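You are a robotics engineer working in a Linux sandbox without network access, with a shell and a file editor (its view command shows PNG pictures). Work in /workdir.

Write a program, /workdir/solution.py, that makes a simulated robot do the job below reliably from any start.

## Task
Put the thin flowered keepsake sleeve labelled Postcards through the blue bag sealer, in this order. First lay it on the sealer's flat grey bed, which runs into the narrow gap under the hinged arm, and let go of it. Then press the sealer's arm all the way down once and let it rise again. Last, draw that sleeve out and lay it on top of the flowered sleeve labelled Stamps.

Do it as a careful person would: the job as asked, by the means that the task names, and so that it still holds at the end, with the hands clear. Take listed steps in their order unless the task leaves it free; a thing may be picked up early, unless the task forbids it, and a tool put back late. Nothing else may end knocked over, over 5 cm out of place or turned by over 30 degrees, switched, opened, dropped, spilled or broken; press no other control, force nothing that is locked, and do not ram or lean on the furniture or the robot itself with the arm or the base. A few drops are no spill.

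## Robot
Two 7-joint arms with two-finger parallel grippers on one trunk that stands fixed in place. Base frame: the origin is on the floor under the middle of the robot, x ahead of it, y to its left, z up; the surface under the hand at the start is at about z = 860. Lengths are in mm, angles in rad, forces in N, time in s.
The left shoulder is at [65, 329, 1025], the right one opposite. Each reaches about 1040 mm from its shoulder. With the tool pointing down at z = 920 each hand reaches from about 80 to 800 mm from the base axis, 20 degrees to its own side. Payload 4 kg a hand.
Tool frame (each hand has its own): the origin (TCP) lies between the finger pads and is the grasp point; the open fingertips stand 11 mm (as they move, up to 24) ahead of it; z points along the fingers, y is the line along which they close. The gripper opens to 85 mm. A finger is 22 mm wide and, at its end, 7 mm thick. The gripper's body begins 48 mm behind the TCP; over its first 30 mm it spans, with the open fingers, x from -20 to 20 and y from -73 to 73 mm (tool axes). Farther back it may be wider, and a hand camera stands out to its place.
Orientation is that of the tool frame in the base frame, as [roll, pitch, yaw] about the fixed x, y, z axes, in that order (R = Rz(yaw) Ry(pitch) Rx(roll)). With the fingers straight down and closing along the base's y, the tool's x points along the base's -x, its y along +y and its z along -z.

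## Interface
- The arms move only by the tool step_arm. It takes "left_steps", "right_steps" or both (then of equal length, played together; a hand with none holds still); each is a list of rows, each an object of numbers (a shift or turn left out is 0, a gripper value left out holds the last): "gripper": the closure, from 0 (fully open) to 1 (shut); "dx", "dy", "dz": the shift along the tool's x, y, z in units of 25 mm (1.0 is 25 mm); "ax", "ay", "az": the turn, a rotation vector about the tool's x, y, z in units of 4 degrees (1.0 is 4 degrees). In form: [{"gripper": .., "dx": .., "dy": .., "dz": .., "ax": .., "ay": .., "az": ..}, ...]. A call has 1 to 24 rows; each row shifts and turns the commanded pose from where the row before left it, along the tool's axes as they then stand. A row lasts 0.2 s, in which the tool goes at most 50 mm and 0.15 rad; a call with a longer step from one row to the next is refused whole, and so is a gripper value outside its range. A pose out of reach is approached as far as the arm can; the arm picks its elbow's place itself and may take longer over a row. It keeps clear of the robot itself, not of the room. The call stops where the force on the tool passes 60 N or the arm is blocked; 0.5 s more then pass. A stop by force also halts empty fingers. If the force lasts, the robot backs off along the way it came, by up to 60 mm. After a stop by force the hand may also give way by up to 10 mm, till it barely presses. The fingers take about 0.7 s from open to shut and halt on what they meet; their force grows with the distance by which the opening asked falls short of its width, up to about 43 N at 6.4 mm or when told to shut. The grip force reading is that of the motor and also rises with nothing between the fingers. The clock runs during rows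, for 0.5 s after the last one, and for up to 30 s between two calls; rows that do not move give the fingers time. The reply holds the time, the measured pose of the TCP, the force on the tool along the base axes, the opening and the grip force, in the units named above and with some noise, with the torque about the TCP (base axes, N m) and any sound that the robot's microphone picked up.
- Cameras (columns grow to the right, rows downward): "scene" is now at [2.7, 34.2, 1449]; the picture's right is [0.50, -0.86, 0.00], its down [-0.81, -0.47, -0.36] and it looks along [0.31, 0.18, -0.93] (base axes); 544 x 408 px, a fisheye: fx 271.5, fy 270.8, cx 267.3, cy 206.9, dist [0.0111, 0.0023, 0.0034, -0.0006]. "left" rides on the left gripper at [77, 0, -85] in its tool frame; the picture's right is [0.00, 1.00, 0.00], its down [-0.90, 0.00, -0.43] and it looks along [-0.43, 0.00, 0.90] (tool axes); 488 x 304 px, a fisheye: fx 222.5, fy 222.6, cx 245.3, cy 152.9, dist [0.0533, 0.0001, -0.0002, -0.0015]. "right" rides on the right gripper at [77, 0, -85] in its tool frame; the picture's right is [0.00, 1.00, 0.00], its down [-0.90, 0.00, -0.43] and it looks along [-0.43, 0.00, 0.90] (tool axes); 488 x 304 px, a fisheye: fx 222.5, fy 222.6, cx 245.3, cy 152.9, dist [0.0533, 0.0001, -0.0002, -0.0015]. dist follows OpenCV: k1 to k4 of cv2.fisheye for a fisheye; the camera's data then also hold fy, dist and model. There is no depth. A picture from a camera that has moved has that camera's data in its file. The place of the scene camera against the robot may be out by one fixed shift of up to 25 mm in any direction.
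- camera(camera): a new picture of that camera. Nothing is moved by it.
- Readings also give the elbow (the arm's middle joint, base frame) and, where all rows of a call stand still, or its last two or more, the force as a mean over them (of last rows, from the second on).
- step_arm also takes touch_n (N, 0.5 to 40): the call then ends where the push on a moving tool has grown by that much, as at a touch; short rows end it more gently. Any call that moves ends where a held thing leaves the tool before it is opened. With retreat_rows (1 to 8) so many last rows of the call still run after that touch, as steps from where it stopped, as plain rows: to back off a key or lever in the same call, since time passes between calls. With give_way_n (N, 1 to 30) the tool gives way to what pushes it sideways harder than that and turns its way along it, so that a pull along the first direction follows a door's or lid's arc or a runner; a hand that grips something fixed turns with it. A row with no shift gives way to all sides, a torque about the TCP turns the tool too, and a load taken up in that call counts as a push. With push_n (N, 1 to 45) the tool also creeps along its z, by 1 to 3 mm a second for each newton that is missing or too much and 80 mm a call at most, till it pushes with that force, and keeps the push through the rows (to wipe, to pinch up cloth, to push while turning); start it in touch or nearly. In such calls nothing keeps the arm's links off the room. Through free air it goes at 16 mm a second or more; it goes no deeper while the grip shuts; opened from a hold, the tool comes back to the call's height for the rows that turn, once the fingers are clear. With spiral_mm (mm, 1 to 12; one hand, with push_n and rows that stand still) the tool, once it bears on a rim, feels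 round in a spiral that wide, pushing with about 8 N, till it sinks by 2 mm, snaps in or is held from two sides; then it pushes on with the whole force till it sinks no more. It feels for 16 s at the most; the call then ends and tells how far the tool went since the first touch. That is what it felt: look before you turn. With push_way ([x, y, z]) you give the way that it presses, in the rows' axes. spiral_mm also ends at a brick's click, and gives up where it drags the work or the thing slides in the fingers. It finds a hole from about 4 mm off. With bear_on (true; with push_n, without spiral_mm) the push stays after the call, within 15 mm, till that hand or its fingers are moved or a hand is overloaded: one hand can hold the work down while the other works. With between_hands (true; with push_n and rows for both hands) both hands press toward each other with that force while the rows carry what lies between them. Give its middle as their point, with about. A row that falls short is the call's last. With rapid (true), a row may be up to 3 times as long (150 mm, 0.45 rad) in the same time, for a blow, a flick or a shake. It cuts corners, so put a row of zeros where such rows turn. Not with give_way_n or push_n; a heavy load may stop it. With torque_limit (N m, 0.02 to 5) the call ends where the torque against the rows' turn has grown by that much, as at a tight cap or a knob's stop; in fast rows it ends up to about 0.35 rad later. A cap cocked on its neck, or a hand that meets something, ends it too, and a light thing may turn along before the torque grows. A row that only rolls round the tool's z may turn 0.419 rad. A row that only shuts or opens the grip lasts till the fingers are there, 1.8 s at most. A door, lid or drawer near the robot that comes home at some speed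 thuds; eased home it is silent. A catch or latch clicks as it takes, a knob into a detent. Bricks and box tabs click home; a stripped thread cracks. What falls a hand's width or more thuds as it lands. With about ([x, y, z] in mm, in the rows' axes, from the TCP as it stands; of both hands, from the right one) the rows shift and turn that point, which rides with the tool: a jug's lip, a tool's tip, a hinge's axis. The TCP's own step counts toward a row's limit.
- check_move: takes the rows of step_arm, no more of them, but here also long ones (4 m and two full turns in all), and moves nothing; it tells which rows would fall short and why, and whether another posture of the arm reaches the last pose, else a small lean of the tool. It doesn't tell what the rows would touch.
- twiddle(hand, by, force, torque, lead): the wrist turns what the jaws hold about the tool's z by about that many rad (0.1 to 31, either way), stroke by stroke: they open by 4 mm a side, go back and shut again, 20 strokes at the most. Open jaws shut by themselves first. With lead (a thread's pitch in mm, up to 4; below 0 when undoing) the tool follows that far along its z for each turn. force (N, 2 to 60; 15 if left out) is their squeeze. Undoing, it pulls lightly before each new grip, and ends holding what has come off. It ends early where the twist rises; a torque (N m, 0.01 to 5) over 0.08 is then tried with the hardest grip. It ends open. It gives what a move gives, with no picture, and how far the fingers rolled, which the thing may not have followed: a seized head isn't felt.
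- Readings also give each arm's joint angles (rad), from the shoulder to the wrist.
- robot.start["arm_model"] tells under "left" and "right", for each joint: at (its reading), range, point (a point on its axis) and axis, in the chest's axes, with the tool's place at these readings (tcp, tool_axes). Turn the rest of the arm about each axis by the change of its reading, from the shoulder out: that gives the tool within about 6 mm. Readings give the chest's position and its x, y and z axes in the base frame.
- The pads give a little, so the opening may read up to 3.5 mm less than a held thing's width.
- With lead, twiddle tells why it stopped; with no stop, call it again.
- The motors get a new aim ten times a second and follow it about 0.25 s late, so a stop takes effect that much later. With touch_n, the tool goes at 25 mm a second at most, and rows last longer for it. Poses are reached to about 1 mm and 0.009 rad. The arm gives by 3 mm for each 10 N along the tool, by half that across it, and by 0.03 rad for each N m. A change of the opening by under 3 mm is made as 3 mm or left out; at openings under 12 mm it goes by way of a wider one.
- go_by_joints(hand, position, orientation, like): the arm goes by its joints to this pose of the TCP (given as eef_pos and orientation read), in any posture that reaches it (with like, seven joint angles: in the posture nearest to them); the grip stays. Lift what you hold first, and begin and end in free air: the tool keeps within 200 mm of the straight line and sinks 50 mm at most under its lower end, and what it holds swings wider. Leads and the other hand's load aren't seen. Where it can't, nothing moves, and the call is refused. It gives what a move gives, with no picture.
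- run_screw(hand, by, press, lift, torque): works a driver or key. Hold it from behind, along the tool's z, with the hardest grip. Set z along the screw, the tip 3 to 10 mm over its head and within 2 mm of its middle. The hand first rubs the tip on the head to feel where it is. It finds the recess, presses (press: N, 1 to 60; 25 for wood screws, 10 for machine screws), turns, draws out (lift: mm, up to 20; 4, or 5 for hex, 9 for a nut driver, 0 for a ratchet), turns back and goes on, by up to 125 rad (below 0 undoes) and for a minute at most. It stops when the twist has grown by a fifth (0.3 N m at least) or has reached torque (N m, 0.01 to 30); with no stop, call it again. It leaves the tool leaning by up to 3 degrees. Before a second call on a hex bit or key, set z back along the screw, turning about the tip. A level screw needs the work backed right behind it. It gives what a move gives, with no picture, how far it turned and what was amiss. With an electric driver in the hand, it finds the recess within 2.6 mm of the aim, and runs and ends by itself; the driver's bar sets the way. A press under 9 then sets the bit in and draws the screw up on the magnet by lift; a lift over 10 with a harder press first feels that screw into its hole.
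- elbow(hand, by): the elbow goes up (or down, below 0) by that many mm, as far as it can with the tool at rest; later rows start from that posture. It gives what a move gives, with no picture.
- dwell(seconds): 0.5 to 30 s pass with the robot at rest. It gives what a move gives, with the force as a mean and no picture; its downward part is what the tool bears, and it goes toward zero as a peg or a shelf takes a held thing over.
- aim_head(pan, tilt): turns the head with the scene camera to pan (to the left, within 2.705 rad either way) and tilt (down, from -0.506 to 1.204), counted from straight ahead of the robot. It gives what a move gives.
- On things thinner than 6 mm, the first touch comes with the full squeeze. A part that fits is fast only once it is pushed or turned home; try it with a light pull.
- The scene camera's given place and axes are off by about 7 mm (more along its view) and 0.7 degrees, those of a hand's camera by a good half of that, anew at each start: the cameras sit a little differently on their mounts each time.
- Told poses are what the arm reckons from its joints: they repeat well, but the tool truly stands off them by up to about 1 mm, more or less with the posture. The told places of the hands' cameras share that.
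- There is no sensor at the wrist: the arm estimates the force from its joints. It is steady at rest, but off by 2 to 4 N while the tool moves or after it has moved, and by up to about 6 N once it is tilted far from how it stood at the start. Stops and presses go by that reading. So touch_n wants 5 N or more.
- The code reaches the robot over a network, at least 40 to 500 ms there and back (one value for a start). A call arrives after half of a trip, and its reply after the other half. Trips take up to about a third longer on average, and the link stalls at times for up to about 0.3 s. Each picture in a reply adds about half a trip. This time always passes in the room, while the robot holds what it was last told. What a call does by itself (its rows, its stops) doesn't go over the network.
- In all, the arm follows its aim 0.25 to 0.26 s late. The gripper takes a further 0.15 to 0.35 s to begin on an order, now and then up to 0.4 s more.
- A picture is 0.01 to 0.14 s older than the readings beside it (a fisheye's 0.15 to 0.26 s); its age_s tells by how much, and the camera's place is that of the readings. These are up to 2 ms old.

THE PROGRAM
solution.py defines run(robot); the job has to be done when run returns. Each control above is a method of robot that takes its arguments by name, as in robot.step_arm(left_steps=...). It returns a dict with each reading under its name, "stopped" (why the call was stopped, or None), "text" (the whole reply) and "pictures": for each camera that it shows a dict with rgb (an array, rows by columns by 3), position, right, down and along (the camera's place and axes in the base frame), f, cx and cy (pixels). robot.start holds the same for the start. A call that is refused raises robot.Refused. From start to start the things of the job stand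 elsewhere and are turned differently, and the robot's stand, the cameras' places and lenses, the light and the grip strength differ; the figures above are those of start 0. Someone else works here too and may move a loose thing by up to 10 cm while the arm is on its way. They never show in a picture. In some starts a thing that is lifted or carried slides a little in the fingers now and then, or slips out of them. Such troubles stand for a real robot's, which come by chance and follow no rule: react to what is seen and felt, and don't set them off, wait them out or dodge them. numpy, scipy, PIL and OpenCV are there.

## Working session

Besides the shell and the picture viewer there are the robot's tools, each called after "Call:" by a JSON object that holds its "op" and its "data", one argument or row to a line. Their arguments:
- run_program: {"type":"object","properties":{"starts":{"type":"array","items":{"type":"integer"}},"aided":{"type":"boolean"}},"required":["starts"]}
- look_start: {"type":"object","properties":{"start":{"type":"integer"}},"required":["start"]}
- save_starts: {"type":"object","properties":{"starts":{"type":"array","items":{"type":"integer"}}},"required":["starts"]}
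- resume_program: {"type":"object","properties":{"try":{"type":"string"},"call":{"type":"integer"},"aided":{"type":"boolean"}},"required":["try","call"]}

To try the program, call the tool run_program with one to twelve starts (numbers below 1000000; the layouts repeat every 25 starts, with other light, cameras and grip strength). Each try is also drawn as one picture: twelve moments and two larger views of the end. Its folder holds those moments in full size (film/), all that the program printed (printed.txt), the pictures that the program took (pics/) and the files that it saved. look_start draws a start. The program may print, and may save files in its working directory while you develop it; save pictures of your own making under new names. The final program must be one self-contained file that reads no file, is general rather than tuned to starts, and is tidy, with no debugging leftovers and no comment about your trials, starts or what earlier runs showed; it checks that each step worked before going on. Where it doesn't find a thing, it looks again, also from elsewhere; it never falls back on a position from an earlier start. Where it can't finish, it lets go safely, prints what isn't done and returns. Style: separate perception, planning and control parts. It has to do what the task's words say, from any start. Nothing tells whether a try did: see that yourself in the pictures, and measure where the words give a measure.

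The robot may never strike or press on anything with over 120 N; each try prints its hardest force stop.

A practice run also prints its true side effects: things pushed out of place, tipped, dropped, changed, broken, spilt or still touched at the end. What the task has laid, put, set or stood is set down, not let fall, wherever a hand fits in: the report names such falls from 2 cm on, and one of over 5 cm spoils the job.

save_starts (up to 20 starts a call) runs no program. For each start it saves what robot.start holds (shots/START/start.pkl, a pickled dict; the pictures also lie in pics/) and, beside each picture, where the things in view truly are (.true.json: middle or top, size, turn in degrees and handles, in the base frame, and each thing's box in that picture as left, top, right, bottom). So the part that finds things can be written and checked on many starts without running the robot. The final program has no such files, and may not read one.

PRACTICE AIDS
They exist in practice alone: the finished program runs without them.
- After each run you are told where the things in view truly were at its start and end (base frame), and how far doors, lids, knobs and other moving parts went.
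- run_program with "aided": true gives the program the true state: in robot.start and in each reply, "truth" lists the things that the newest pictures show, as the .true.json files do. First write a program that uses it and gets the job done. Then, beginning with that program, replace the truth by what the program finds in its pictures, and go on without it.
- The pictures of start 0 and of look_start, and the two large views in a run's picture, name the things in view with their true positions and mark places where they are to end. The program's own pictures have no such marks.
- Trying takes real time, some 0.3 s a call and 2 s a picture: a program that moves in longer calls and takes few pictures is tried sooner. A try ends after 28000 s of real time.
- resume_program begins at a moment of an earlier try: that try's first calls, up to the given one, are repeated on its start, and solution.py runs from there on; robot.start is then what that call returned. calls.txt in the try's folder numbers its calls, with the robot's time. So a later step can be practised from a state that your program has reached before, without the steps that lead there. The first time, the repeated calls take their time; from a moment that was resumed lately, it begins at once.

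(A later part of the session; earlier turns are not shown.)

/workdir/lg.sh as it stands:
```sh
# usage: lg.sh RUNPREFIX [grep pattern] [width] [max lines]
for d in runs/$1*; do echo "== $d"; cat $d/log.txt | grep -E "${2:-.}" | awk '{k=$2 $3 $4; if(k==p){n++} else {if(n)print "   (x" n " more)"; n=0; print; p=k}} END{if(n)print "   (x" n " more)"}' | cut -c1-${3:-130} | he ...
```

Call:
{"op": "run_program", "data": {
  "starts": [50,51,52,53,54,59,62,65,66,68,70,73]
}}

```text
start 50: the program ran to its end; ended at 332 s after 234 calls; force stops 0; side effects: none; picture: runs/034_start50/film.png
truly, at the start (base frame, mm): keepsake sleeve middle [242.0, 149.0, 861.0], turned 1.0 degrees; bag sealer bed top [440.0, 195.0, 910.0], turned 90.0 degrees; bag sealer arm middle [510.0, 201.0, 976.0], turned to -0.0 degrees (shut 0.0, open 16.0); keepsake sleeve middle [330.0, -182.0, 861.0], turned 109.0 degrees; bag sealer timer dial middle [456.0, 45.0, 884.0], turned to 0.0 degrees (shut 0.0, open 120.0); slide viewer power switch middle [445.0, -330.0, 909.0], turned to -0.0 degrees (shut 0.0, open 40.0); bag sealer middle [432.0, 180.0, 902.0], turned -90.0 degrees; slide viewer middle [540.0, -380.0, 945.0], turned -90.0 degrees; slide viewer focus dial middle [442.0, -415.0, 903.0], turned to 0.0 degrees (shut 0.0, open 180.0)
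truly, at the end (base frame, mm): keepsake sleeve middle [333.0, -168.0, 864.0], turned -100.0 degrees; bag sealer bed top [440.0, 195.0, 910.0], turned 90.0 degrees; bag sealer arm middle [510.0, 201.0, 976.0], turned to -0.0 degrees (shut 0.0, open 16.0); keepsake sleeve middle [330.0, -182.0, 861.0], turned 109.0 degrees; photo slide middle [300.0, -550.0, 865.0], turned -90.0 degrees; photo slide middle [360.0, -550.0, 865.0], turned -90.0 degrees; slide tray middle [330.0, -610.0, 866.0], turned 90.0 degrees; photo slide middle [300.0, -610.0, 865.0], turned -90.0 degrees; photo slide middle [360.0, -610.0, 865.0], turned -90.0 degrees; slide viewer focus dial middle [442.0, -415.0, 903.0], turned to 0.0 degrees (shut 0.0, open 180.0); photo slide middle [300.0, -670.0, 865.0], turned -90.0 degrees; photo slide middle [360.0, -670.0, 865.0], turned -90.0 degrees; slide viewer power switch middle [445.0, -330.0, 909.0], turned to -0.0 degrees (shut 0.0, open 40.0); slide viewer middle [540.0, -380.0, 945.0], turned -90.0 degrees; bag sealer middle [433.0, 180.0, 902.0], turned -90.0 degrees; brass bangle middle [290.0, -820.0, 866.0], turned 90.0 degrees
truly, parts that move: bag sealer arm turns from 0 (shut) to 16 (open) degrees: -0 at the start, -0 to 14.7 on the way, -0 at the end; bag sealer timer dial turns from 0 (shut) to 120 (open) degrees: 0 at the start, 0 to 0 on the way, 0 at the end; slide viewer power switch turns from 0 (shut) to 40 (open) degrees: -0 at the start, -0 to -0 on the way, -0 at the end; slide viewer focus dial turns from 0 (shut) to 180 (open) degrees: 0 at the start, 0 to 0 on the way, 0 at the end
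Done.

start 51: the program ran to its end; ended at 358 s after 247 calls; force stops 0; side effects: none; picture: runs/034_start51/film.png
truly, at the start (base frame, mm): keepsake sleeve middle [190.0, 67.0, 861.0], turned -180.0 degrees; bag sealer bed top [390.0, 95.0, 910.0], turned 90.0 degrees; bag sealer arm middle [460.0, 101.0, 976.0], turned to -0.0 degrees (shut 0.0, open 16.0); keepsake sleeve middle [306.0, -199.0, 861.0], turned 98.0 degrees; bag sealer middle [382.0, 80.0, 902.0], turned -90.0 degrees; bag sealer timer dial middle [406.0, -55.0, 884.0], turned to 0.0 degrees (shut 0.0, open 120.0); slide viewer power switch middle [395.0, -430.0, 909.0], turned to -0.0 degrees (shut 0.0, open 40.0); bag sealer cord middle [639.0, 86.0, 875.0]; bag sealer plug middle [738.0, 80.0, 970.0], turned -90.0 degrees
truly, at the end (base frame, mm): keepsake sleeve middle [304.0, -207.0, 864.0], turned -111.0 degrees; bag sealer bed top [390.0, 95.0, 910.0], turned 90.0 degrees; bag sealer arm middle [460.0, 101.0, 976.0], turned to -0.0 degrees (shut 0.0, open 16.0); keepsake sleeve middle [306.0, -199.0, 861.0], turned 98.0 degrees; slide viewer focus dial middle [392.0, -515.0, 903.0], turned to 0.0 degrees (shut 0.0, open 180.0); slide viewer power switch middle [395.0, -430.0, 909.0], turned to -0.0 degrees (shut 0.0, open 40.0); slide viewer middle [490.0, -480.0, 945.0], turned -90.0 degrees; photo slide middle [310.0, -650.0, 865.0], turned -90.0 degrees; photo slide middle [250.0, -650.0, 865.0], turned -90.0 degrees; photo slide middle [310.0, -710.0, 865.0], turned -90.0 degrees; slide tray middle [280.0, -710.0, 866.0], turned 90.0 degrees; photo slide middle [250.0, -710.0, 865.0], turned -90.0 degrees; photo slide middle [310.0, -770.0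, 865.0], turned -90.0 degrees; photo slide middle [250.0, -770.0, 865.0], turned -90.0 degrees; slide viewer plug middle [738.0, -600.0, 970.0], turned -90.0 degrees; bag sealer middle [383.0, 80.0, 902.0], turned -90.0 degrees
truly, parts that move: bag sealer arm turns from 0 (shut) to 16 (open) degrees: -0 at the start, -0 to 14.6 on the way, -0 at the end; bag sealer timer dial turns from 0 (shut) to 120 (open) degrees: 0 at the start, 0 to 0 on the way, 0 at the end; slide viewer power switch turns from 0 (shut) to 40 (open) degrees: -0 at the start, -0 to -0 on the way, -0 at the end; slide viewer focus dial turns from 0 (shut) to 180 (open) degrees: 0 at the start, 0 to 0 on the way, 0 at the end
Done.

start 52: the program ran to its end; ended at 179 s after 141 calls; force stops 0; side effects: none; picture: runs/034_start52/film.png
truly, at the start (base frame, mm): keepsake sleeve middle [190.0, 118.0, 861.0], turned -180.0 degrees; bag sealer bed top [390.0, 145.0, 910.0], turned 90.0 degrees; bag sealer arm middle [460.0, 151.0, 976.0], turned to -0.0 degrees (shut 0.0, open 16.0); keepsake sleeve middle [393.0, -226.0, 861.0], turned 101.0 degrees; bag sealer middle [382.0, 130.0, 902.0], turned -90.0 degrees; bag sealer timer dial middle [406.0, -5.0, 884.0], turned to 0.0 degrees (shut 0.0, open 120.0); bag sealer cord middle [639.0, 137.0, 875.0]; slide viewer power switch middle [395.0, -380.0, 909.0], turned to -0.0 degrees (shut 0.0, open 40.0); bag sealer plug middle [738.0, 130.0, 970.0], turned -90.0 degrees; slide viewer middle [490.0, -430.0, 945.0], turned -90.0 degrees
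truly, at the end (base frame, mm): keepsake sleeve middle [189.0, 116.0, 861.0], turned -180.0 degrees; bag sealer bed top [390.0, 145.0, 910.0], turned 90.0 degrees; bag sealer arm middle [460.0, 151.0, 976.0], turned to -0.0 degrees (shut 0.0, open 16.0); keepsake sleeve middle [393.0, -226.0, 861.0], turned 101.0 degrees; slide viewer focus dial middle [392.0, -465.0, 903.0], turned to 0.0 degrees (shut 0.0, open 180.0); photo slide middle [310.0, -600.0, 865.0], turned -90.0 degrees; slide viewer power switch middle [395.0, -380.0, 909.0], turned to -0.0 degrees (shut 0.0, open 40.0); photo slide middle [250.0, -600.0, 865.0], turned -90.0 degrees; slide viewer middle [490.0, -430.0, 945.0], turned -90.0 degrees; photo slide middle [310.0, -660.0, 865.0], turned -90.0 degrees; slide tray middle [280.0, -660.0, 866.0], turned 90.0 degrees; photo slide middle [250.0, -660.0, 865.0], turned -90.0 degrees; photo slide middle [310.0, -720.0, 865.0], turned -90.0 degrees; photo slide middle [250.0, -720.0, 865.0], turned -90.0 degrees; bag sealer middle [382.0, 130.0, 902.0], turned -90.0 degrees; brass bangle middle [240.0, -870.0, 866.0], turned 90.0 degrees
truly, parts that move: bag sealer arm turns from 0 (shut) to 16 (open) degrees: -0 at the start, -0 to -0 on the way, -0 at the end; bag sealer timer dial turns from 0 (shut) to 120 (open) degrees: 0 at the start, 0 to 0 on the way, 0 at the end; slide viewer power switch turns from 0 (shut) to 40 (open) degrees: -0 at the start, -0 to -0 on the way, -0 at the end; slide viewer focus dial turns from 0 (shut) to 180 (open) degrees: 0 at the start, 0 to 0 on the way, 0 at the end
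Not done: laying the sleeve on the bed; pressing the arm; laying the sleeve on the Stamps sleeve.

start 53: the program ran to its end; ended at 365 s after 267 calls; force stops 0; side effects: none; picture: runs/034_start53/film.png
truly, at the start (base frame, mm): keepsake sleeve middle [200.0, 136.0, 861.0], turned -173.0 degrees; bag sealer bed top [390.0, 95.0, 910.0], turned 90.0 degrees; bag sealer arm middle [460.0, 101.0, 976.0], turned to -0.0 degrees (shut 0.0, open 16.0); keepsake sleeve middle [334.0, -272.0, 861.0], turned 76.0 degrees; bag sealer timer dial middle [406.0, -55.0, 884.0], turned to 0.0 degrees (shut 0.0, open 120.0); bag sealer middle [382.0, 80.0, 902.0], turned -90.0 degrees; slide viewer power switch middle [395.0, -430.0, 909.0], turned to -0.0 degrees (shut 0.0, open 40.0); bag sealer cord middle [639.0, 86.0, 875.0]; slide viewer middle [490.0, -480.0, 945.0], turned -90.0 degrees; bag sealer plug middle [738.0, 80.0, 970.0], turned -90.0 degrees; slide viewer focus dial middle [392.0, -515.0, 903.0], turned to 0.0 degrees (shut 0.0, open 180.0)
truly, at the end (base frame, mm): keepsake sleeve middle [345.0, 90.0, 911.0], turned -143.0 degrees; bag sealer bed top [390.0, 95.0, 910.0], turned 90.0 degrees; bag sealer arm middle [460.0, 101.0, 976.0], turned to -0.0 degrees (shut 0.0, open 16.0); keepsake sleeve middle [334.0, -272.0, 861.0], turned 76.0 degrees; slide viewer focus dial middle [392.0, -515.0, 903.0], turned to 0.0 degrees (shut 0.0, open 180.0); slide viewer power switch middle [395.0, -430.0, 909.0], turned to -0.0 degrees (shut 0.0, open 40.0); slide viewer middle [490.0, -480.0, 945.0], turned -90.0 degrees; photo slide middle [310.0, -650.0, 865.0], turned -90.0 degrees; photo slide middle [250.0, -650.0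, 865.0], turned -90.0 degrees; photo slide middle [310.0, -710.0, 865.0], turned -90.0 degrees; slide tray middle [280.0, -710.0, 866.0], turned 90.0 degrees; photo slide middle [250.0, -710.0, 865.0], turned -90.0 degrees; photo slide middle [310.0, -770.0, 865.0], turned -90.0 degrees; photo slide middle [250.0, -770.0, 865.0], turned -90.0 degrees; slide viewer plug middle [738.0, -600.0, 970.0], turned -90.0 degrees; bag sealer middle [383.0, 80.0, 902.0], turned -90.0 degrees
truly, parts that move: bag sealer arm turns from 0 (shut) to 16 (open) degrees: -0 at the start, -0 to -0 on the way, -0 at the end; bag sealer timer dial turns from 0 (shut) to 120 (open) degrees: 0 at the start, 0 to 0 on the way, 0 at the end; slide viewer power switch turns from 0 (shut) to 40 (open) degrees: -0 at the start, -0 to -0 on the way, -0 at the end; slide viewer focus dial turns from 0 (shut) to 180 (open) degrees: 0 at the start, 0 to 0 on the way, 0 at the end
Not done: laying the sleeve on the bed; pressing the arm; laying the sleeve on the Stamps sleeve.

start 54: the program ran to its end; ended at 368 s after 246 calls; force stops 0; side effects: none; picture: runs/034_start54/film.png
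truly, at the start (base frame, mm): keepsake sleeve middle [250.0, 151.0, 861.0], turned -9.0 degrees; bag sealer bed top [440.0, 145.0, 910.0], turned 90.0 degrees; bag sealer arm middle [510.0, 151.0, 976.0], turned to -0.0 degrees (shut 0.0, open 16.0); keepsake sleeve middle [279.0, -354.0, 861.0], turned 40.0 degrees; bag sealer middle [432.0, 130.0, 902.0], turned -90.0 degrees; bag sealer timer dial middle [456.0, -5.0, 884.0], turned to 0.0 degrees (shut 0.0, open 120.0); slide viewer power switch middle [445.0, -380.0, 909.0], turned to -0.0 degrees (shut 0.0, open 40.0); bag sealer cord middle [689.0, 136.0, 875.0]; bag sealer plug middle [788.0, 130.0, 970.0], turned -90.0 degrees; slide viewer middle [540.0, -430.0, 945.0], turned -90.0 degrees; slide viewer focus dial middle [442.0, -465.0, 903.0], turned to 0.0 degrees (shut 0.0, open 180.0)
truly, at the end (base frame, mm): keepsake sleeve middle [276.0, -344.0, 864.0], turned -119.0 degrees; bag sealer bed top [440.0, 145.0, 910.0], turned 90.0 degrees; bag sealer arm middle [510.0, 151.0, 976.0], turned to -0.0 degrees (shut 0.0, open 16.0); keepsake sleeve middle [279.0, -354.0, 861.0], turned 40.0 degrees; slide viewer focus dial middle [442.0, -465.0, 903.0], turned to 0.0 degrees (shut 0.0, open 180.0); photo slide middle [300.0, -600.0, 865.0], turned -90.0 degrees; photo slide middle [360.0, -600.0, 865.0], turned -90.0 degrees; slide tray middle [330.0, -660.0, 866.0], turned 90.0 degrees; photo slide middle [300.0, -660.0, 865.0], turned -90.0 degrees; photo slide middle [360.0, -660.0, 865.0], turned -90.0 degrees; slide viewer power switch middle [445.0, -380.0, 909.0], turned to -0.0 degrees (shut 0.0, open 40.0); photo slide middle [300.0, -720.0, 865.0], turned -90.0 degrees; photo slide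 middle [360.0, -720.0, 865.0], turned -90.0 degrees; slide viewer middle [540.0, -430.0, 945.0], turned -90.0 degrees; bag sealer middle [433.0, 130.0, 902.0], turned -90.0 degrees; brass bangle middle [290.0, -870.0, 866.0], turned 90.0 degrees
truly, parts that move: bag sealer arm turns from 0 (shut) to 16 (open) degrees: -0 at the start, -0 to 14.7 on the way, -0 at the end; bag sealer timer dial turns from 0 (shut) to 120 (open) degrees: 0 at the start, 0 to 0 on the way, 0 at the end; slide viewer power switch turns from 0 (shut) to 40 (open) degrees: -0 at the start, -0 to -0 on the way, -0 at the end; slide viewer focus dial turns from 0 (shut) to 180 (open) degrees: 0 at the start, 0 to 0 on the way, 0 at the end
Done.

start 59: the program ran to its end; ended at 363 s after 251 calls; force stops 0; side effects: none; picture: runs/034_start59/film.png
truly, at the start (base frame, mm): keepsake sleeve middle [191.0, 76.0, 861.0], turned -178.0 degrees; bag sealer bed top [390.0, 195.0, 910.0], turned 90.0 degrees; bag sealer arm middle [460.0, 201.0, 976.0], turned to -0.0 degrees (shut 0.0, open 16.0); keepsake sleeve middle [256.0, -158.0, 861.0], turned 116.0 degrees; bag sealer timer dial middle [406.0, 45.0, 884.0], turned to 0.0 degrees (shut 0.0, open 120.0); slide viewer power switch middle [395.0, -330.0, 909.0], turned to -0.0 degrees (shut 0.0, open 40.0); bag sealer middle [382.0, 180.0, 902.0], turned -90.0 degrees; slide viewer middle [490.0, -380.0, 945.0], turned -90.0 degrees; slide viewer focus dial middle [392.0, -415.0, 903.0], turned to 0.0 degrees (shut 0.0, open 180.0)
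truly, at the end (base frame, mm): keepsake sleeve middle [258.0, -149.0, 864.0], turned -100.0 degrees; bag sealer bed top [390.0, 195.0, 910.0], turned 90.0 degrees; bag sealer arm middle [460.0, 201.0, 976.0], turned to -0.0 degrees (shut 0.0, open 16.0); keepsake sleeve middle [256.0, -158.0, 861.0], turned 116.0 degrees; photo slide middle [310.0, -550.0, 865.0], turned -90.0 degrees; slide viewer focus dial middle [392.0, -415.0, 903.0], turned to 0.0 degrees (shut 0.0, open 180.0); photo slide middle [310.0, -610.0, 865.0], turned -90.0 degrees; photo slide middle [250.0, -550.0, 865.0], turned -90.0 degrees; slide tray middle [280.0, -610.0, 866.0], turned 90.0 degrees; photo slide middle [250.0, -610.0, 865.0], turned -90.0 degrees; photo slide middle [310.0, -670.0, 865.0], turned -90.0 degrees; photo slide middle [250.0, -670.0, 865.0], turned -90.0 degrees; slide viewer middle [490.0, -380.0, 945.0], turned -90.0 degrees; slide viewer power switch middle [395.0, -330.0, 909.0], turned to -0.0 degrees (shut 0.0, open 40.0); bag sealer middle [382.0, 180.0, 902.0], turned -90.0 degrees; brass bangle middle [240.0, -820.0, 866.0], turned 90.0 degrees
truly, parts that move: bag sealer arm turns from 0 (shut) to 16 (open) degrees: -0 at the start, -0 to 14.7 on the way, -0 at the end; bag sealer timer dial turns from 0 (shut) to 120 (open) degrees: 0 at the start, 0 to 0 on the way, 0 at the end; slide viewer power switch turns from 0 (shut) to 40 (open) degrees: -0 at the start, -0 to -0 on the way, -0 at the end; slide viewer focus dial turns from 0 (shut) to 180 (open) degrees: 0 at the start, 0 to 0 on the way, 0 at the end; ultrasonic cleaner lid turns from 0 (shut) to 100 (open) degrees: -0 at the start, -0 to -0 on the way, -0 at the end
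Done.

start 62: the program ran to its end; ended at 325 s after 248 calls; force stops 0; side effects: none; picture: runs/034_start62/film.png
truly, at the start (base frame, mm): keepsake sleeve middle [240.0, 167.0, 861.0], turned -180.0 degrees; bag sealer bed top [440.0, 195.0, 910.0], turned 90.0 degrees; bag sealer arm middle [510.0, 201.0, 976.0], turned to -0.0 degrees (shut 0.0, open 16.0); keepsake sleeve middle [359.0, -125.0, 861.0], turned -112.0 degrees; bag sealer timer dial middle [456.0, 45.0, 884.0], turned to 0.0 degrees (shut 0.0, open 120.0); bag sealer middle [432.0, 180.0, 902.0], turned -90.0 degrees; slide viewer power switch middle [445.0, -330.0, 909.0], turned to -0.0 degrees (shut 0.0, open 40.0); bag sealer plug middle [788.0, 180.0, 970.0], turned -90.0 degrees; bag sealer cord middle [689.0, 186.0, 875.0]; slide viewer middle [540.0, -380.0, 945.0], turned -90.0 degrees; small carton middle [670.0, -20.0, 1560.0], turned -89.0 degrees
truly, at the end (base frame, mm): keepsake sleeve middle [362.0, -126.0, 864.0], turned -111.0 degrees; bag sealer bed top [440.0, 195.0, 910.0], turned 90.0 degrees; bag sealer arm middle [510.0, 201.0, 976.0], turned to -0.0 degrees (shut 0.0, open 16.0); keepsake sleeve middle [359.0, -125.0, 861.0], turned -111.0 degrees; photo slide middle [360.0, -550.0, 865.0], turned -90.0 degrees; photo slide middle [300.0, -550.0, 865.0], turned -90.0 degrees; photo slide middle [360.0, -610.0, 865.0], turned -90.0 degrees; slide tray middle [330.0, -610.0, 866.0], turned 90.0 degrees; photo slide middle [300.0, -610.0, 865.0], turned -90.0 degrees; slide viewer focus dial middle [442.0, -415.0, 903.0], turned to 0.0 degrees (shut 0.0, open 180.0); photo slide middle [360.0, -670.0, 865.0], turned -90.0 degrees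; photo slide middle [300.0, -670.0, 865.0], turned -90.0 degrees; slide viewer power switch middle [445.0, -330.0, 909.0], turned to -0.0 degrees (shut 0.0, open 40.0); slide viewer middle [540.0, -380.0, 945.0], turned -90.0 degrees; brass bangle middle [290.0, -820.0, 866.0], turned 90.0 degrees; bag sealer middle [433.0, 180.0, 902.0], turned -90.0 degrees
truly, parts that move: bag sealer arm turns from 0 (shut) to 16 (open) degrees: -0 at the start, -0 to 14.7 on the way, -0 at the end; bag sealer timer dial turns from 0 (shut) to 120 (open) degrees: 0 at the start, 0 to 0 on the way, 0 at the end; slide viewer power switch turns from 0 (shut) to 40 (open) degrees: -0 at the start, -0 to -0 on the way, -0 at the end; slide viewer focus dial turns from 0 (shut) to 180 (open) degrees: 0 at the start, 0 to 0 on the way, 0 at the end
Done.

start 65: the program ran to its end; ended at 315 s after 237 calls; force stops 0; side effects: none; picture: runs/034_start65/film.png
truly, at the start (base frame, mm): keepsake sleeve middle [305.0, 132.0, 861.0], turned -5.0 degrees; bag sealer bed top [490.0, 145.0, 910.0], turned 90.0 degrees; bag sealer arm middle [560.0, 151.0, 976.0], turned to -0.0 degrees (shut 0.0, open 16.0); keepsake sleeve middle [535.0, -143.0, 861.0], turned 78.0 degrees; bag sealer timer dial middle [506.0, -5.0, 884.0], turned to 0.0 degrees (shut 0.0, open 120.0); bag sealer middle [482.0, 130.0, 902.0], turned -90.0 degrees; slide viewer power switch middle [495.0, -380.0, 909.0], turned to -0.0 degrees (shut 0.0, open 40.0)
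truly, at the end (base frame, mm): keepsake sleeve middle [466.0, 193.0, 911.0], turned -90.0 degrees; bag sealer bed top [490.0, 145.0, 910.0], turned 90.0 degrees; bag sealer arm middle [560.0, 151.0, 976.0], turned to -0.0 degrees (shut 0.0, open 16.0); keepsake sleeve middle [535.0, -143.0, 861.0], turned 78.0 degrees; photo slide middle [350.0, -600.0, 865.0], turned -90.0 degrees; photo slide middle [410.0, -600.0, 865.0], turned -90.0 degrees; photo slide middle [350.0, -660.0, 865.0], turned -90.0 degrees; slide viewer focus dial middle [492.0, -465.0, 903.0], turned to 0.0 degrees (shut 0.0, open 180.0); slide tray middle [380.0, -660.0, 866.0], turned 90.0 degrees; photo slide middle [410.0, -660.0, 865.0], turned -90.0 degrees; photo slide middle [350.0, -720.0, 865.0], turned -90.0 degrees; slide viewer power switch middle [495.0, -380.0, 909.0], turned to -0.0 degrees (shut 0.0, open 40.0); photo slide middle [410.0, -720.0, 865.0], turned -90.0 degrees; slide viewer middle [590.0, -430.0, 945.0], turned -90.0 degrees; brass bangle middle [340.0, -870.0, 866.0], turned 90.0 degrees; bag sealer middle [482.0, 130.0, 902.0], turned -90.0 degrees
truly, parts that move: bag sealer arm turns from 0 (shut) to 16 (open) degrees: -0 at the start, -0 to -0 on the way, -0 at the end; bag sealer timer dial turns from 0 (shut) to 120 (open) degrees: 0 at the start, 0 to 0 on the way, 0 at the end; slide viewer power switch turns from 0 (shut) to 40 (open) degrees: -0 at the start, -0 to -0 on the way, -0 at the end; slide viewer focus dial turns from 0 (shut) to 180 (open) degrees: 0 at the start, 0 to 0 on the way, 0 at the end
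Not done: laying the sleeve on the bed; pressing the arm; laying the sleeve on the Stamps sleeve.

start 66: the program ran to its end; ended at 393 s after 309 calls; force stops 0; side effects: none; picture: runs/034_start66/film.png
truly, at the start (base frame, mm): keepsake sleeve middle [246.0, 160.0, 861.0], turned -174.0 degrees; bag sealer bed top [440.0, 145.0, 910.0], turned 90.0 degrees; bag sealer arm middle [510.0, 151.0, 976.0], turned to -0.0 degrees (shut 0.0, open 16.0); keepsake sleeve middle [295.0, -198.0, 861.0], turned -154.0 degrees; bag sealer middle [432.0, 130.0, 902.0], turned -90.0 degrees; bag sealer timer dial middle [456.0, -5.0, 884.0], turned to 0.0 degrees (shut 0.0, open 120.0); slide viewer power switch middle [445.0, -380.0, 909.0], turned to -0.0 degrees (shut 0.0, open 40.0); bag sealer cord middle [689.0, 136.0, 875.0]; bag sealer plug middle [788.0, 130.0, 970.0], turned -90.0 degrees; slide viewer middle [540.0, -430.0, 945.0], turned -90.0 degrees; slide viewer focus dial middle [442.0, -465.0, 903.0], turned to 0.0 degrees (shut 0.0, open 180.0)
truly, at the end (base frame, mm): keepsake sleeve middle [298.0, -198.0, 864.0], turned -119.0 degrees; bag sealer bed top [440.0, 145.0, 910.0], turned 90.0 degrees; bag sealer arm middle [510.0, 151.0, 976.0], turned to -0.0 degrees (shut 0.0, open 16.0); keepsake sleeve middle [295.0, -198.0, 861.0], turned -154.0 degrees; slide viewer focus dial middle [442.0, -465.0, 903.0], turned to 0.0 degrees (shut 0.0, open 180.0); photo slide middle [360.0, -600.0, 865.0], turned -90.0 degrees; photo slide middle [300.0, -600.0, 865.0], turned -90.0 degrees; photo slide middle [360.0, -660.0, 865.0], turned -90.0 degrees; slide tray middle [330.0, -660.0, 866.0], turned 90.0 degrees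; photo slide middle [300.0, -660.0, 865.0], turned -90.0 degrees; slide viewer power switch middle [445.0, -380.0, 909.0], turned to -0.0 degrees (shut 0.0, open 40.0); photo slide middle [360.0, -720.0, 865.0], turned -90.0 degrees; photo slide middle [300.0, -720.0, 865.0], turned -90.0 degrees; slide viewer middle [540.0, -430.0, 945.0], turned -90.0 degrees; bag sealer middle [433.0, 130.0, 902.0], turned -90.0 degrees; brass bangle middle [290.0, -870.0, 866.0], turned 90.0 degrees
truly, parts that move: bag sealer arm turns from 0 (shut) to 16 (open) degrees: -0 at the start, -0 to 14.7 on the way, -0 at the end; bag sealer timer dial turns from 0 (shut) to 120 (open) degrees: 0 at the start, 0 to 0 on the way, 0 at the end; slide viewer power switch turns from 0 (shut) to 40 (open) degrees: -0 at the start, -0 to -0 on the way, -0 at the end; slide viewer focus dial turns from 0 (shut) to 180 (open) degrees: 0 at the start, 0 to 0 on the way, 0 at the end
Done.

start 68: the program ran to its end; ended at 402 s after 233 calls; force stops 0; side effects: none; picture: runs/034_start68/film.png
truly, at the start (base frame, mm): keepsake sleeve middle [190.0, 167.0, 861.0], turned -180.0 degrees; bag sealer bed top [390.0, 195.0, 910.0], turned 90.0 degrees; bag sealer arm middle [460.0, 201.0, 976.0], turned to -0.0 degrees (shut 0.0, open 16.0); keepsake sleeve middle [258.0, -125.0, 861.0], turned 141.0 degrees; bag sealer timer dial middle [406.0, 45.0, 884.0], turned to 0.0 degrees (shut 0.0, open 120.0); bag sealer middle [382.0, 180.0, 902.0], turned -90.0 degrees; slide viewer power switch middle [395.0, -330.0, 909.0], turned to -0.0 degrees (shut 0.0, open 40.0); slide viewer middle [490.0, -380.0, 945.0], turned -90.0 degrees; bag sealer cord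 middle [639.0, 186.0, 875.0]; slide viewer focus dial middle [392.0, -415.0, 903.0], turned to 0.0 degrees (shut 0.0, open 180.0)
truly, at the end (base frame, mm): keepsake sleeve middle [262.0, -123.0, 864.0], turned -102.0 degrees; bag sealer bed top [390.0, 195.0, 910.0], turned 90.0 degrees; bag sealer arm middle [460.0, 201.0, 976.0], turned to -0.0 degrees (shut 0.0, open 16.0); keepsake sleeve middle [258.0, -125.0, 861.0], turned 141.0 degrees; photo slide middle [310.0, -550.0, 865.0], turned -90.0 degrees; slide viewer focus dial middle [392.0, -415.0, 903.0], turned to 0.0 degrees (shut 0.0, open 180.0); photo slide middle [310.0, -610.0, 865.0], turned -90.0 degrees; photo slide middle [250.0, -550.0, 865.0], turned -90.0 degrees; slide tray middle [280.0, -610.0, 866.0], turned 90.0 degrees; photo slide middle [250.0, -610.0, 865.0], turned -90.0 degrees; photo slide middle [310.0, -670.0, 865.0], turned -90.0 degrees; photo slide middle [250.0, -670.0, 865.0], turned -90.0 degrees; slide viewer middle [490.0, -380.0, 945.0], turned -90.0 degrees; slide viewer power switch middle [395.0, -330.0, 909.0], turned to -0.0 degrees (shut 0.0, open 40.0); bag sealer middle [383.0, 180.0, 902.0], turned -90.0 degrees; brass bangle middle [240.0, -820.0, 866.0], turned 90.0 degrees
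truly, parts that move: bag sealer arm turns from 0 (shut) to 16 (open) degrees: -0 at the start, -0 to 14.6 on the way, -0 at the end; bag sealer timer dial turns from 0 (shut) to 120 (open) degrees: 0 at the start, 0 to 0 on the way, 0 at the end; slide viewer power switch turns from 0 (shut) to 40 (open) degrees: -0 at the start, -0 to -0 on the way, -0 at the end; slide viewer focus dial turns from 0 (shut) to 180 (open) degrees: 0 at the start, 0 to 0 on the way, 0 at the end
Done.

start 70: the program ran to its end; ended at 986 s after 771 calls; force stops 0; side effects: none; picture: runs/034_start70/film.png
truly, at the start (base frame, mm): keepsake sleeve middle [242.0, 157.0, 861.0], turned -179.0 degrees; bag sealer bed top [440.0, 145.0, 910.0], turned 90.0 degrees; bag sealer arm middle [510.0, 151.0, 976.0], turned to -0.0 degrees (shut 0.0, open 16.0); keepsake sleeve middle [401.0, -197.0, 861.0], turned 86.0 degrees; bag sealer timer dial middle [456.0, -5.0, 884.0], turned to 0.0 degrees (shut 0.0, open 120.0); bag sealer middle [432.0, 130.0, 902.0], turned -90.0 degrees; slide viewer power switch middle [445.0, -380.0, 909.0], turned to -0.0 degrees (shut 0.0, open 40.0); slide viewer middle [540.0, -430.0, 945.0], turned -90.0 degrees
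truly, at the end (base frame, mm): keepsake sleeve middle [354.0, 255.0, 911.0], turned -96.0 degrees; bag sealer bed top [440.0, 145.0, 910.0], turned 90.0 degrees; bag sealer arm middle [510.0, 151.0, 976.0], turned to -0.0 degrees (shut 0.0, open 16.0); keepsake sleeve middle [401.0, -197.0, 861.0], turned 86.0 degrees; slide viewer focus dial middle [442.0, -465.0, 903.0], turned to 0.0 degrees (shut 0.0, open 180.0); photo slide middle [360.0, -600.0, 865.0], turned -90.0 degrees; photo slide middle [300.0, -600.0, 865.0], turned -90.0 degrees; photo slide middle [360.0, -660.0, 865.0], turned -90.0 degrees; slide tray middle [330.0, -660.0, 866.0], turned 90.0 degrees; photo slide middle [300.0, -660.0, 865.0], turned -90.0 degrees; slide viewer power switch middle [445.0, -380.0, 909.0], turned to -0.0 degrees (shut 0.0, open 40.0); photo slide middle [360.0, -720.0, 865.0], turned -90.0 degrees; photo slide middle [300.0, -720.0, 865.0], turned -90.0 degrees; slide viewer middle [540.0, -430.0, 945.0], turned -90.0 degrees; bag sealer middle [432.0, 130.0, 902.0], turned -90.0 degrees; brass bangle middle [290.0, -870.0, 866.0], turned 90.0 degrees
truly, parts that move: bag sealer arm turns from 0 (shut) to 16 (open) degrees: -0 at the start, -0 to 14.5 on the way, -0 at the end; bag sealer timer dial turns from 0 (shut) to 120 (open) degrees: 0 at the start, 0 to 0 on the way, 0 at the end; slide viewer power switch turns from 0 (shut) to 40 (open) degrees: -0 at the start, -0 to -0 on the way, -0 at the end; slide viewer focus dial turns from 0 (shut) to 180 (open) degrees: 0 at the start, 0 to 0 on the way, 0 at the end
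Not done: laying the sleeve on the Stamps sleeve.

start 73: the program ran to its end; ended at 349 s after 245 calls; force stops 0; side effects: none; picture: runs/034_start73/film.png
truly, at the start (base frame, mm): keepsake sleeve middle [190.0, 117.0, 861.0], turned -180.0 degrees; bag sealer bed top [390.0, 145.0, 910.0], turned 90.0 degrees; bag sealer arm middle [460.0, 151.0, 976.0], turned to -0.0 degrees (shut 0.0, open 16.0); keepsake sleeve middle [248.0, -177.0, 861.0], turned -164.0 degrees; bag sealer timer dial middle [406.0, -5.0, 884.0], turned to 0.0 degrees (shut 0.0, open 120.0); bag sealer middle [382.0, 130.0, 902.0], turned -90.0 degrees; slide viewer power switch middle [395.0, -380.0, 909.0], turned to -0.0 degrees (shut 0.0, open 40.0); bag sealer cord middle [639.0, 136.0, 875.0]; bag sealer plug middle [738.0, 130.0, 970.0], turned -90.0 degrees; small carton middle [620.0, 200.0, 1560.0], turned -91.0 degrees
truly, at the end (base frame, mm): keepsake sleeve middle [244.0, -178.0, 864.0], turned -121.0 degrees; bag sealer bed top [390.0, 145.0, 910.0], turned 90.0 degrees; bag sealer arm middle [460.0, 151.0, 976.0], turned to -0.0 degrees (shut 0.0, open 16.0); keepsake sleeve middle [248.0, -177.0, 861.0], turned -164.0 degrees; slide viewer focus dial middle [392.0, -465.0, 903.0], turned to 0.0 degrees (shut 0.0, open 180.0); photo slide middle [310.0, -600.0, 865.0], turned -90.0 degrees; slide viewer power switch middle [395.0, -380.0, 909.0], turned to -0.0 degrees (shut 0.0, open 40.0); photo slide middle [250.0, -600.0, 865.0], turned -90.0 degrees; slide viewer middle [490.0, -430.0, 945.0], turned -90.0 degrees; photo slide middle [310.0, -660.0, 865.0], turned -90.0 degrees; slide tray middle [280.0, -660.0, 866.0],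 turned 90.0 degrees; photo slide middle [250.0, -660.0, 865.0], turned -90.0 degrees; photo slide middle [310.0, -720.0, 865.0], turned -90.0 degrees; photo slide middle [250.0, -720.0, 865.0], turned -90.0 degrees; bag sealer middle [383.0, 130.0, 902.0], turned -90.0 degrees; brass bangle middle [240.0, -870.0, 866.0], turned 90.0 degrees
truly, parts that move: bag sealer arm turns from 0 (shut) to 16 (open) degrees: -0 at the start, -0 to 14.6 on the way, -0 at the end; bag sealer timer dial turns from 0 (shut) to 120 (open) degrees: 0 at the start, 0 to 0 on the way, 0 at the end; slide viewer power switch turns from 0 (shut) to 40 (open) degrees: -0 at the start, -0 to -0 on the way, -0 at the end; slide viewer focus dial turns from 0 (shut) to 180 (open) degrees: 0 at the start, 0 to 0 on the way, 0 at the end
Done.
```

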